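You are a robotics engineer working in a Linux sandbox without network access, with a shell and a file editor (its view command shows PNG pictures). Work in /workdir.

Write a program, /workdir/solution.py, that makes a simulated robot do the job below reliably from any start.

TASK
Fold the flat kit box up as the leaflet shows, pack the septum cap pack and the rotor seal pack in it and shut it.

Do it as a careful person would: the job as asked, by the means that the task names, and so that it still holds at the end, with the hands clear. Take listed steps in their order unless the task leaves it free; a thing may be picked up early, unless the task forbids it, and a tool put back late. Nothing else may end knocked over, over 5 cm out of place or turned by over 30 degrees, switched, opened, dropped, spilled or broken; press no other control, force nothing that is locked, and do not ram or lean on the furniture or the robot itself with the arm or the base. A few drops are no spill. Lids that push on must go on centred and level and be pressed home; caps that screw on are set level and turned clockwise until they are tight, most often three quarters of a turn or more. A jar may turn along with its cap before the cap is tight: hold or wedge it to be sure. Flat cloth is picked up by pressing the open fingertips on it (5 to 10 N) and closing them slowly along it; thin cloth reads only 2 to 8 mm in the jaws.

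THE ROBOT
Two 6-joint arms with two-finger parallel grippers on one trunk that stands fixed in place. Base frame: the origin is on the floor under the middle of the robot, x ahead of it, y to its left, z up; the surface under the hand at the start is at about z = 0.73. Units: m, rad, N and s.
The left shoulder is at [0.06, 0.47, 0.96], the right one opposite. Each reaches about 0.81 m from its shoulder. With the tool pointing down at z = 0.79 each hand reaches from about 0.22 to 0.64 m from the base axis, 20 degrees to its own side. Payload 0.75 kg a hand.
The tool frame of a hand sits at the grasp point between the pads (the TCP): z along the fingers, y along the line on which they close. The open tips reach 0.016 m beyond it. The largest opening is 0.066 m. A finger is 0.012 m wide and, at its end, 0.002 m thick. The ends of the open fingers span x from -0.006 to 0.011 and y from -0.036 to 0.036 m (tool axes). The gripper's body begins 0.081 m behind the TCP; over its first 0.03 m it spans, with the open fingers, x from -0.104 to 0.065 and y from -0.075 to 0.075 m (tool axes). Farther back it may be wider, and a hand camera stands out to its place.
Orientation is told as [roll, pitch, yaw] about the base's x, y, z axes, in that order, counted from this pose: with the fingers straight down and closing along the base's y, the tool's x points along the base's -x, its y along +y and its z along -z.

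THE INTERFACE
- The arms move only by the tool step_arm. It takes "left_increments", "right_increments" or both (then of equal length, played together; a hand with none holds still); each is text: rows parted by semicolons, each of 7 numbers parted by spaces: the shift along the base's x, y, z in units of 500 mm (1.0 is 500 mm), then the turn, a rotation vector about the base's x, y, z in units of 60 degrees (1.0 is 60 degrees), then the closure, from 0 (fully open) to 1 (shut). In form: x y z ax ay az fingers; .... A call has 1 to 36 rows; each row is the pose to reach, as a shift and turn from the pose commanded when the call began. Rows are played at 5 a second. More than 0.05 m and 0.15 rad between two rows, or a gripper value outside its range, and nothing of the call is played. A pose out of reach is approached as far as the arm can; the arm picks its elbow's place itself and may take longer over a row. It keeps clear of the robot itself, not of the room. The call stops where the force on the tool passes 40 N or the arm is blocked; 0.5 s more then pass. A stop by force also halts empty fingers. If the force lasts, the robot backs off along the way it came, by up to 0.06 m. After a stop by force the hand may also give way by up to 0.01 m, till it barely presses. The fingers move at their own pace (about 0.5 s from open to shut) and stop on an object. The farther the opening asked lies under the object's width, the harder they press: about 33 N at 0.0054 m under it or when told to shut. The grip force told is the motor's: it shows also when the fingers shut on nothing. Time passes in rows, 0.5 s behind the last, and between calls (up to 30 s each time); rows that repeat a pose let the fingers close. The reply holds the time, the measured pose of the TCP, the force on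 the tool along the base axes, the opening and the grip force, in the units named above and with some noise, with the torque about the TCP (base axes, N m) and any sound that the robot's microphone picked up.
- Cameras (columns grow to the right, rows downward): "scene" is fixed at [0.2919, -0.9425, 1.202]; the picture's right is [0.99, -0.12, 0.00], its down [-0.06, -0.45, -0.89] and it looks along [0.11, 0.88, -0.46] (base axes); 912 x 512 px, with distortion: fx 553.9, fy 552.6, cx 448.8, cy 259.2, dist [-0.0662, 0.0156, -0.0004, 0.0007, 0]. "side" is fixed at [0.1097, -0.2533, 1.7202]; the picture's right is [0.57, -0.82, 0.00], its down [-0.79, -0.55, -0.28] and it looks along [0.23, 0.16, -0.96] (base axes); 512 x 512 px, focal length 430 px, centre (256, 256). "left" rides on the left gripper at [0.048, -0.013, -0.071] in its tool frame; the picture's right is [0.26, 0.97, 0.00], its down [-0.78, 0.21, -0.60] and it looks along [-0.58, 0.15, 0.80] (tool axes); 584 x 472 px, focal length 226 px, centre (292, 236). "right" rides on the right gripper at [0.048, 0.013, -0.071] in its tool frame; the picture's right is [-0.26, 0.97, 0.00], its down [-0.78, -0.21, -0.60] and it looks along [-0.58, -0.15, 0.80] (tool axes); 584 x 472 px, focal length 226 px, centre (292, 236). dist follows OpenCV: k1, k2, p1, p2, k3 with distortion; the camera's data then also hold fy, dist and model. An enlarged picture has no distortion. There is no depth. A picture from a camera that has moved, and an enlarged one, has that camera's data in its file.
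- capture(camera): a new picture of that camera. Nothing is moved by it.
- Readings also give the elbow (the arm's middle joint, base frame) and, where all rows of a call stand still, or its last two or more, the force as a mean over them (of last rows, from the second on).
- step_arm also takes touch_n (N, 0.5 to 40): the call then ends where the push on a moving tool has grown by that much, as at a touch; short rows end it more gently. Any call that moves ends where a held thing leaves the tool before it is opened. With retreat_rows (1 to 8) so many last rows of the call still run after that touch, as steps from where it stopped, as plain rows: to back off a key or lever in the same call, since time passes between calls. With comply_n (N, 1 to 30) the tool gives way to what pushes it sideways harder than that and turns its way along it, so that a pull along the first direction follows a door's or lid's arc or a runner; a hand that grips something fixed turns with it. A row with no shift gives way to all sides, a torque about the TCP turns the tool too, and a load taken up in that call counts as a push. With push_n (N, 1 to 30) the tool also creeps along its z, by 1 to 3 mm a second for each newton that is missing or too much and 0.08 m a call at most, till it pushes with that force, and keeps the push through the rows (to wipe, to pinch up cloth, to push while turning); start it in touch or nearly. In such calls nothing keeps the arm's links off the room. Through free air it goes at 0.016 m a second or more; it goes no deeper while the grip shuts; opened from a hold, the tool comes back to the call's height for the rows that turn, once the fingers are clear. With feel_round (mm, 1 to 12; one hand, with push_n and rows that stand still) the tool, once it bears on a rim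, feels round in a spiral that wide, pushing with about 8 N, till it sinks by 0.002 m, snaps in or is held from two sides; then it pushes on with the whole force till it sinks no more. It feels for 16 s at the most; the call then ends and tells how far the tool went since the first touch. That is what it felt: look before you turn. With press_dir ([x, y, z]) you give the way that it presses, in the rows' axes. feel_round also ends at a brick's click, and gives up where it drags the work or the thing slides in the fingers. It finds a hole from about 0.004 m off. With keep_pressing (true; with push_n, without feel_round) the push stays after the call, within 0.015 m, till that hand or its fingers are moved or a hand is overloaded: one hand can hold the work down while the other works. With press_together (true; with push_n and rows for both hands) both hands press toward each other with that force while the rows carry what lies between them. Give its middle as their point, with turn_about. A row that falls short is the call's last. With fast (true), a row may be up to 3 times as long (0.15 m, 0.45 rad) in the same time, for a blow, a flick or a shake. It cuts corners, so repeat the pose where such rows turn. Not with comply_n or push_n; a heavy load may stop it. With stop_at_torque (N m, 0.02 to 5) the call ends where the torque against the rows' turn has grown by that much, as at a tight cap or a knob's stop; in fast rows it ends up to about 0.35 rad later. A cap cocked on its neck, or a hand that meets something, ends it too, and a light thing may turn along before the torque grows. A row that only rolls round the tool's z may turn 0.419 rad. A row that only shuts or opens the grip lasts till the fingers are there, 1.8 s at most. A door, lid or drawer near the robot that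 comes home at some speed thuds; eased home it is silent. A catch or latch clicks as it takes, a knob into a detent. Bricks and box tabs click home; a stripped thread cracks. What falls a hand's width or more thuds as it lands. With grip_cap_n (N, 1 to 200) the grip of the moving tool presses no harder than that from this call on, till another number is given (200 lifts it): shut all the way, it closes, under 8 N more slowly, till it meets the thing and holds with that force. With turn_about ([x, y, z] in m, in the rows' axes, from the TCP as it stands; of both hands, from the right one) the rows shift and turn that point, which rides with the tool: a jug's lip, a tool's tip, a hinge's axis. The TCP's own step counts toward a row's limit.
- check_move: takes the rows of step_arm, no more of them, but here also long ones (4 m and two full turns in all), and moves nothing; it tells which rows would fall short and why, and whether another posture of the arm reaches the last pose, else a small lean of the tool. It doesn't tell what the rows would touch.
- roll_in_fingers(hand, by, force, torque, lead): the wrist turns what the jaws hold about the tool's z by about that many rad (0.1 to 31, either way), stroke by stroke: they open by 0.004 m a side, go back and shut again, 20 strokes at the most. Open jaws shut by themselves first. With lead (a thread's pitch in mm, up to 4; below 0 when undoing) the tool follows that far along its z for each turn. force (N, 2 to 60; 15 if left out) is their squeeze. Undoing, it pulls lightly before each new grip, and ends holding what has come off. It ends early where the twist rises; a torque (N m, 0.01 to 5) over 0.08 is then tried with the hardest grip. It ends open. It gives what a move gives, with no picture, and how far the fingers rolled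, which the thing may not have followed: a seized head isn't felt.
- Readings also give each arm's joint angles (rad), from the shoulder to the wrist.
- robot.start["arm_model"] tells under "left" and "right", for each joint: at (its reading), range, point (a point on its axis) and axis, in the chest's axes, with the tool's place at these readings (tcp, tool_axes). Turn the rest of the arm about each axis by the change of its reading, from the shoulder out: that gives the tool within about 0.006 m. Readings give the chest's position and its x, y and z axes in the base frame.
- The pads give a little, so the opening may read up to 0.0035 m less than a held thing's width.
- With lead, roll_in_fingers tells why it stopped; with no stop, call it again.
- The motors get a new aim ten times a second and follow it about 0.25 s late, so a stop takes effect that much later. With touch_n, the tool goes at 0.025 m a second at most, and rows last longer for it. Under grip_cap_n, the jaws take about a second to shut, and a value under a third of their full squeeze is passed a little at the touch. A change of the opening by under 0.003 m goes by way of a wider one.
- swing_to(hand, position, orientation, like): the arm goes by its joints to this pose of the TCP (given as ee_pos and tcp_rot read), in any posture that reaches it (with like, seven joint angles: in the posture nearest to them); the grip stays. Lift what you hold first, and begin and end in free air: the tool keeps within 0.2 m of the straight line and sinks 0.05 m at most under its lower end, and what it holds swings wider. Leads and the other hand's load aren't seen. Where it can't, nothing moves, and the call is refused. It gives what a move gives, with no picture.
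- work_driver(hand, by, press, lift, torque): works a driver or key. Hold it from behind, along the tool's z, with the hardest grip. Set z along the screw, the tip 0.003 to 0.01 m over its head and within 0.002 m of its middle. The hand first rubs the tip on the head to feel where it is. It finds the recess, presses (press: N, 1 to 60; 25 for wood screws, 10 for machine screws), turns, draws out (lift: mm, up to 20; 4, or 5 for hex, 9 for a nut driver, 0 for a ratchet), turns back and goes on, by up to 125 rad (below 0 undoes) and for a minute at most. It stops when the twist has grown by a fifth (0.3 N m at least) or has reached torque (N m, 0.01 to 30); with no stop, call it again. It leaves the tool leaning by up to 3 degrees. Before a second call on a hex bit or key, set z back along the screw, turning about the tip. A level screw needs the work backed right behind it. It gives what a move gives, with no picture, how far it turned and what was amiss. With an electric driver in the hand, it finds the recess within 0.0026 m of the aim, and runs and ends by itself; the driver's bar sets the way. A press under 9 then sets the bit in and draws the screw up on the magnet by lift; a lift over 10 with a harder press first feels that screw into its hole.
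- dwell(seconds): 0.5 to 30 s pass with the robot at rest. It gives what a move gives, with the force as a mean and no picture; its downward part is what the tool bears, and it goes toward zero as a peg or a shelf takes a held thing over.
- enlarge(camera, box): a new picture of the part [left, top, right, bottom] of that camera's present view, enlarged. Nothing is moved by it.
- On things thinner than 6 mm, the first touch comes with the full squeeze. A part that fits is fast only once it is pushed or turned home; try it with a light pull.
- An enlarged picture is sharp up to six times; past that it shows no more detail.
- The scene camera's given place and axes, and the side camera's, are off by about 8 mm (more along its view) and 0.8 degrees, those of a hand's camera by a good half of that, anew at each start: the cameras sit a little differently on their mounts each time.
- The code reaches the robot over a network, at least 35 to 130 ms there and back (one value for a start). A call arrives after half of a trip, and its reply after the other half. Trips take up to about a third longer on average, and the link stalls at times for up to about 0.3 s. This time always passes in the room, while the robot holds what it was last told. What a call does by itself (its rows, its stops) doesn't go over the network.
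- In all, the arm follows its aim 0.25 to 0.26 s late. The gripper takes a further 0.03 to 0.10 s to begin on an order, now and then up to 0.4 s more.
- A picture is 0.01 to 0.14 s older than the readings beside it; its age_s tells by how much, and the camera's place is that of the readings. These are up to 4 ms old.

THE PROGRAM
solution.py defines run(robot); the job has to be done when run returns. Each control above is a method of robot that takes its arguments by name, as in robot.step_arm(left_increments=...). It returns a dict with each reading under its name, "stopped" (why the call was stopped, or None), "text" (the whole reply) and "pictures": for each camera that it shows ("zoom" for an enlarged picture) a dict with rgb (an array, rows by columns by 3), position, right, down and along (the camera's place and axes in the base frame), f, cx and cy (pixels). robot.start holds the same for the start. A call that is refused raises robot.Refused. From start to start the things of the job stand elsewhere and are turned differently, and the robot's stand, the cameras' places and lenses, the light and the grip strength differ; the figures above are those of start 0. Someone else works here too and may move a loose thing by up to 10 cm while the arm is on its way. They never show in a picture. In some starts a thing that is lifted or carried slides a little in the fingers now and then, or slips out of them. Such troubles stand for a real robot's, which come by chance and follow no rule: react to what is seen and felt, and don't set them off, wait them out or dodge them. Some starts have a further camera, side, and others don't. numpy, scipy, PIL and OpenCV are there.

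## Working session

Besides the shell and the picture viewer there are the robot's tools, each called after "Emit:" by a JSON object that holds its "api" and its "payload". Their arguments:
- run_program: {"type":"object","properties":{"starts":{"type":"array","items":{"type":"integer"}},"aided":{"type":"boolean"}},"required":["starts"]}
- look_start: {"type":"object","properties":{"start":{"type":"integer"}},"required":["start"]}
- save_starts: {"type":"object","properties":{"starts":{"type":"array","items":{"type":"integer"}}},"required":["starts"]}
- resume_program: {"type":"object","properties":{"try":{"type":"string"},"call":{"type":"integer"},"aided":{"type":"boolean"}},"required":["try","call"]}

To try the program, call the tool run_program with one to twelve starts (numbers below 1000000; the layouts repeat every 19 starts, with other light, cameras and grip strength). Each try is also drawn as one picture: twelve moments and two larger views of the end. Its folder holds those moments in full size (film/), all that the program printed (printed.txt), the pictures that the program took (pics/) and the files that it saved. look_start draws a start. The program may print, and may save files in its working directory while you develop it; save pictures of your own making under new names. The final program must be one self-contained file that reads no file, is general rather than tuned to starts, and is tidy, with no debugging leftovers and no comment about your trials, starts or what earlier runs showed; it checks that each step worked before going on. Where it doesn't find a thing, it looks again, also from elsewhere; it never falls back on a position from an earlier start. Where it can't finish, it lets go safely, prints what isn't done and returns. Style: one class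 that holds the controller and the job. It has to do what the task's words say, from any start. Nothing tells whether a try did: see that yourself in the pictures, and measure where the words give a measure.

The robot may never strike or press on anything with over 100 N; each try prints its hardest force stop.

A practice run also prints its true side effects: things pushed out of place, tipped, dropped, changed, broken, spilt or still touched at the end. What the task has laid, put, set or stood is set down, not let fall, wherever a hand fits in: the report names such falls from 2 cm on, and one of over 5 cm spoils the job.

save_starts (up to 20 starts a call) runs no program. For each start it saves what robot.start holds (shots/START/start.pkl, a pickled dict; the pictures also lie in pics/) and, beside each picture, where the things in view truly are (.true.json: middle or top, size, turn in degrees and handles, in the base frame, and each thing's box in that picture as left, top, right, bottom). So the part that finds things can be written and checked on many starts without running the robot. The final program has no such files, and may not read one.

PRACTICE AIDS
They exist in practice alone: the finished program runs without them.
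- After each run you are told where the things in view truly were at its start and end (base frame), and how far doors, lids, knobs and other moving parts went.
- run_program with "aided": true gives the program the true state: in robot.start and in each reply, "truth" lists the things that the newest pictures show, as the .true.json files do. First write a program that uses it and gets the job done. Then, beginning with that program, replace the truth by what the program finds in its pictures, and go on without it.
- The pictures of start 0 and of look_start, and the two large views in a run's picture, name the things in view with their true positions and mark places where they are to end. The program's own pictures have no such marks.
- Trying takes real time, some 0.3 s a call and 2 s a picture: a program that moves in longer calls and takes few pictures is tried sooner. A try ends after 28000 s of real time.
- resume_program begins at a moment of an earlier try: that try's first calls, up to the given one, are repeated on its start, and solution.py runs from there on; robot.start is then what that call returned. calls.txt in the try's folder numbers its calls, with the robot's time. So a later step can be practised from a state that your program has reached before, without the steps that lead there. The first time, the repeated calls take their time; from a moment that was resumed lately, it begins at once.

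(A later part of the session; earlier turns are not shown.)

View /workdir/tmp/a.png

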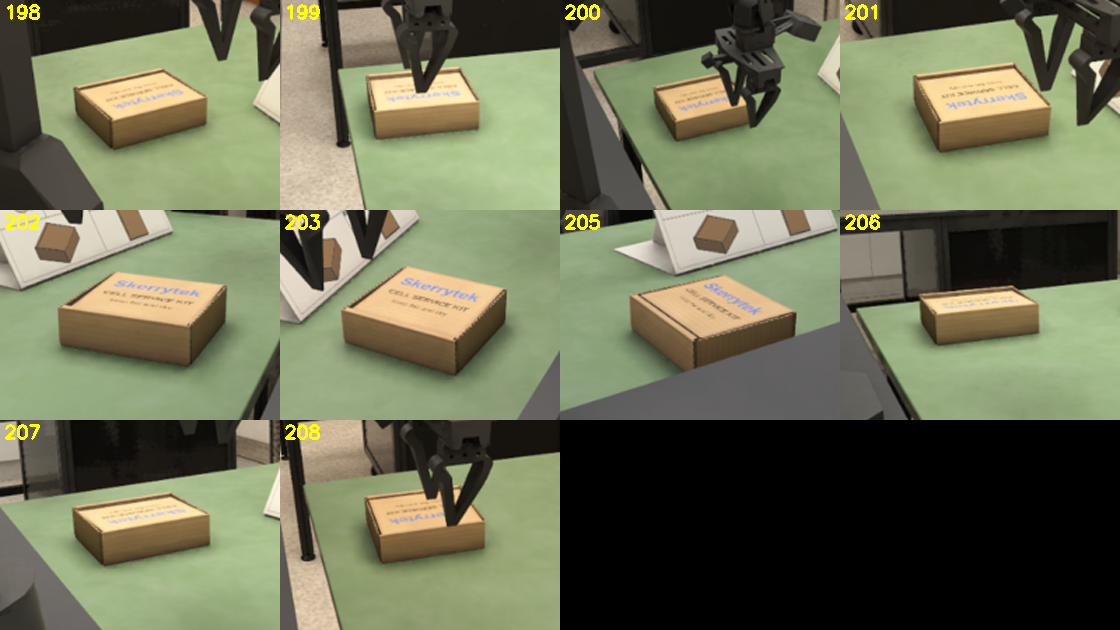

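```bash
cd /workdir && grep -nEi "open\(|pickle|imwrite|imread|truth|np\.load|np\.save|debug|TODO|trial|earlier run" solution.py; grep -n "^class \|^def run" solution.py; sed -n 1,40p solution.py; ls
```

```text
831:class KitBoxJob:
1859:def run(robot):
"""Folds the flat kit box, packs it and shuts it.

Lengths are in mm, angles in degrees (joints in rad), forces in N. The world frame is the
robot's base frame with z counted from the table. The box frame lies in the middle of the box's
floor, with x toward the far side wall and y toward the front wall. A "way" is a dict with any
of: p (middle of the fingertips), R (tool axes), gap (opening), force (wrench that the hand is
to exert), speed (mm/s) and rows (least duration).
"""
from collections import Counter
from contextlib import suppress
from functools import partial
from itertools import permutations, product

import cv2
import numpy as np
from scipy import ndimage
from scipy.optimize import least_squares
from scipy.spatial.transform import Rotation

HANDS = ("left", "right")
OTHER = {"left": "right", "right": "left"}
TABLE = np.array([0.0, 0.0, 730.0])
UP = np.array([0.0, 0.0, 1.0])

# The arms.
SIDE = {"left": 1, "right": -1}
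SHOULDER = {hand: np.array([60.0, 470.0 * SIDE[hand], 230.0]) for hand in HANDS}
UPPER_ARM, FOREARM, ELBOW_OFFSET = np.hypot(300, 60), 300.0, np.arctan2(60, 300)
TIP = np.array([2.5, 0.0, 16.0])                    # fingertips from the TCP
WRIST_TO_TIP = TIP + [0, 0, 199.7]
TOOL_DOWN = np.diag([-1.0, 1.0, -1.0])
LOWEST = np.array([-3.0, -1.76, 0.4, -3.0, 0.25, -3.0])
HIGHEST = np.array([3.0, 1.17, 3.05, 3.0, 2.15, 3.0])
STIFFNESS = np.array([43, 265, 227, 78, 37, 10.4]) * 1000.0     # N mm / rad
DEAD_BAND = np.array([2, 11, 10, 4, 6, 4]) / 1000.0             # rad lost to friction
OPEN, GAP_STEP = 66.0, 3.25                         # smaller steps would open the jaws first
HAND_HULL = np.array([(x, side * y, -z) for side in (1, -1) for x, y, z in (
    (25, 75, 88), (-25, 75, 88), (25, 75, 125), (-25, 75, 125), (65, 28, 85), (-110, 23, 113))])
REST = {hand: np.array([330.0, 300.0 * SIDE[hand], 220.0]) for hand in HANDS}
PLATFORM_X, PLATFORM_Z = 196.0, 120.0               # the robot's own stand, with a margin
__pycache__
dev
old
pics
runs
shots
solution.py
src
start0
tmp
```

```bash
cd /workdir && ls runs | tail -15; for d in runs/071*; do echo "== $d"; ls $d | head -20; done 2>/dev/null | head -60
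```

```text
070_start156
070_start161
070_start164
071_start198
071_start199
071_start200
071_start201
071_start202
071_start203
071_start205
071_start206
071_start207
071_start208
dry2_start0
dry_start0
== runs/071_start198
calls.txt
film
film.png
pics
printed.txt
solution.py
== runs/071_start199
calls.txt
film
film.png
pics
printed.txt
solution.py
== runs/071_start200
calls.txt
film
film.png
pics
printed.txt
solution.py
== runs/071_start201
calls.txt
film
film.png
pics
printed.txt
solution.py
== runs/071_start202
calls.txt
film
film.png
pics
printed.txt
solution.py
== runs/071_start203
calls.txt
film
film.png
pics
printed.txt
solution.py
== runs/071_start205
calls.txt
film
film.png
pics
printed.txt
solution.py
== runs/071_start206
calls.txt
film
film.png
pics
printed.txt
solution.py
== runs/071_start207
calls.txt
film
film.png
```

```bash
cd /workdir && for d in runs/071*; do echo "== $d $(cmp -s $d/solution.py solution.py && echo same-file) stops: $(grep -ci 'stop' $d/calls.txt)"; tail -3 $d/printed.txt; done; grep -i stop runs/071_start198/calls.txt | cut -c1-250 | head
```

```text
== runs/071_start198 same-file stops: 0
Interrupted: stopped in row 2 (left hand): the force on the tool passed its limit at 42 N (the readings are from after the stop); the commanded pose is now the measured one
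Interrupted: stopped in row 2 (right hand): the force on the tool passed its limit at 42 N (the readings are from after the stop); the commanded pose is now the measured one
The box is folded, packed and shut.
== runs/071_start199 same-file stops: 0
Interrupted: stopped in row 12 (right hand): the force on the tool passed its limit at 40 N (the readings are from after the stop); the commanded pose is now the measured one
The box is folded, packed and shut.
== runs/071_start200 same-file stops: 0
The box is folded, packed and shut.
== runs/071_start201 same-file stops: 0
Interrupted: stopped in row 14 (right hand): the force on the tool passed its limit at 40 N (the readings are from after the stop); the commanded pose is now the measured one
The box is folded, packed and shut.
== runs/071_start202 same-file stops: 0
Interrupted: stopped in row 13 (right hand): the force on the tool passed its limit at 40 N (the readings are from after the stop); the commanded pose is now the measured one
The box is folded, packed and shut.
== runs/071_start203 same-file stops: 0
Interrupted: stopped in row 2 (right hand): the force on the tool passed its limit at 45 N (the readings are from after the stop); the commanded pose is now the measured one
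Interrupted: stopped in row 2 (right hand): the force on the tool passed its limit at 42 N (the readings are from after the stop); the commanded pose is now the measured one
The box is folded, packed and shut.
== runs/071_start205 same-file stops: 0
Interrupted: stopped in row 13 (right hand): the force on the tool passed its limit at 40 N (the readings are from after the stop); the commanded pose is now the measured one
Interrupted: stopped in row 11 (left hand): the force on the tool passed its limit at 40 N (the readings are from after the stop); the commanded pose is now the measured one
The box is folded, packed and shut.
== runs/071_start206 same-file stops: 0
The box is folded, packed and shut.
== runs/071_start207 same-file stops: 0
Interrupted: stopped in row 2 (right hand): the force on the tool passed its limit at 41 N (the readings are from after the stop); the commanded pose is now the measured one
The box is folded, packed and shut.
== runs/071_start208 same-file stops: 0
Interrupted: stopped in row 10 (left hand): the force on the tool passed its limit at 40 N (the readings are from after the stop); the commanded pose is now the measured one
Interrupted: stopped in row 2 (left hand): the force on the tool passed its limit at 40 N (the readings are from after the stop); the commanded pose is now the measured one
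The box is folded, packed and shut.
```

```bash
cd /workdir && grep -c "force on the tool passed" runs/071*/printed.txt; cat runs/071*/printed.txt | grep -c "force on the tool passed"; cat runs/071*/printed.txt | grep -v "force on the tool passed" | sort | uniq -c
```

```text
runs/071_start198/printed.txt:2
runs/071_start199/printed.txt:1
runs/071_start200/printed.txt:0
runs/071_start201/printed.txt:1
runs/071_start202/printed.txt:1
runs/071_start203/printed.txt:3
runs/071_start205/printed.txt:2
runs/071_start206/printed.txt:0
runs/071_start207/printed.txt:1
runs/071_start208/printed.txt:3
14
     10 The box is folded, packed and shut.
```

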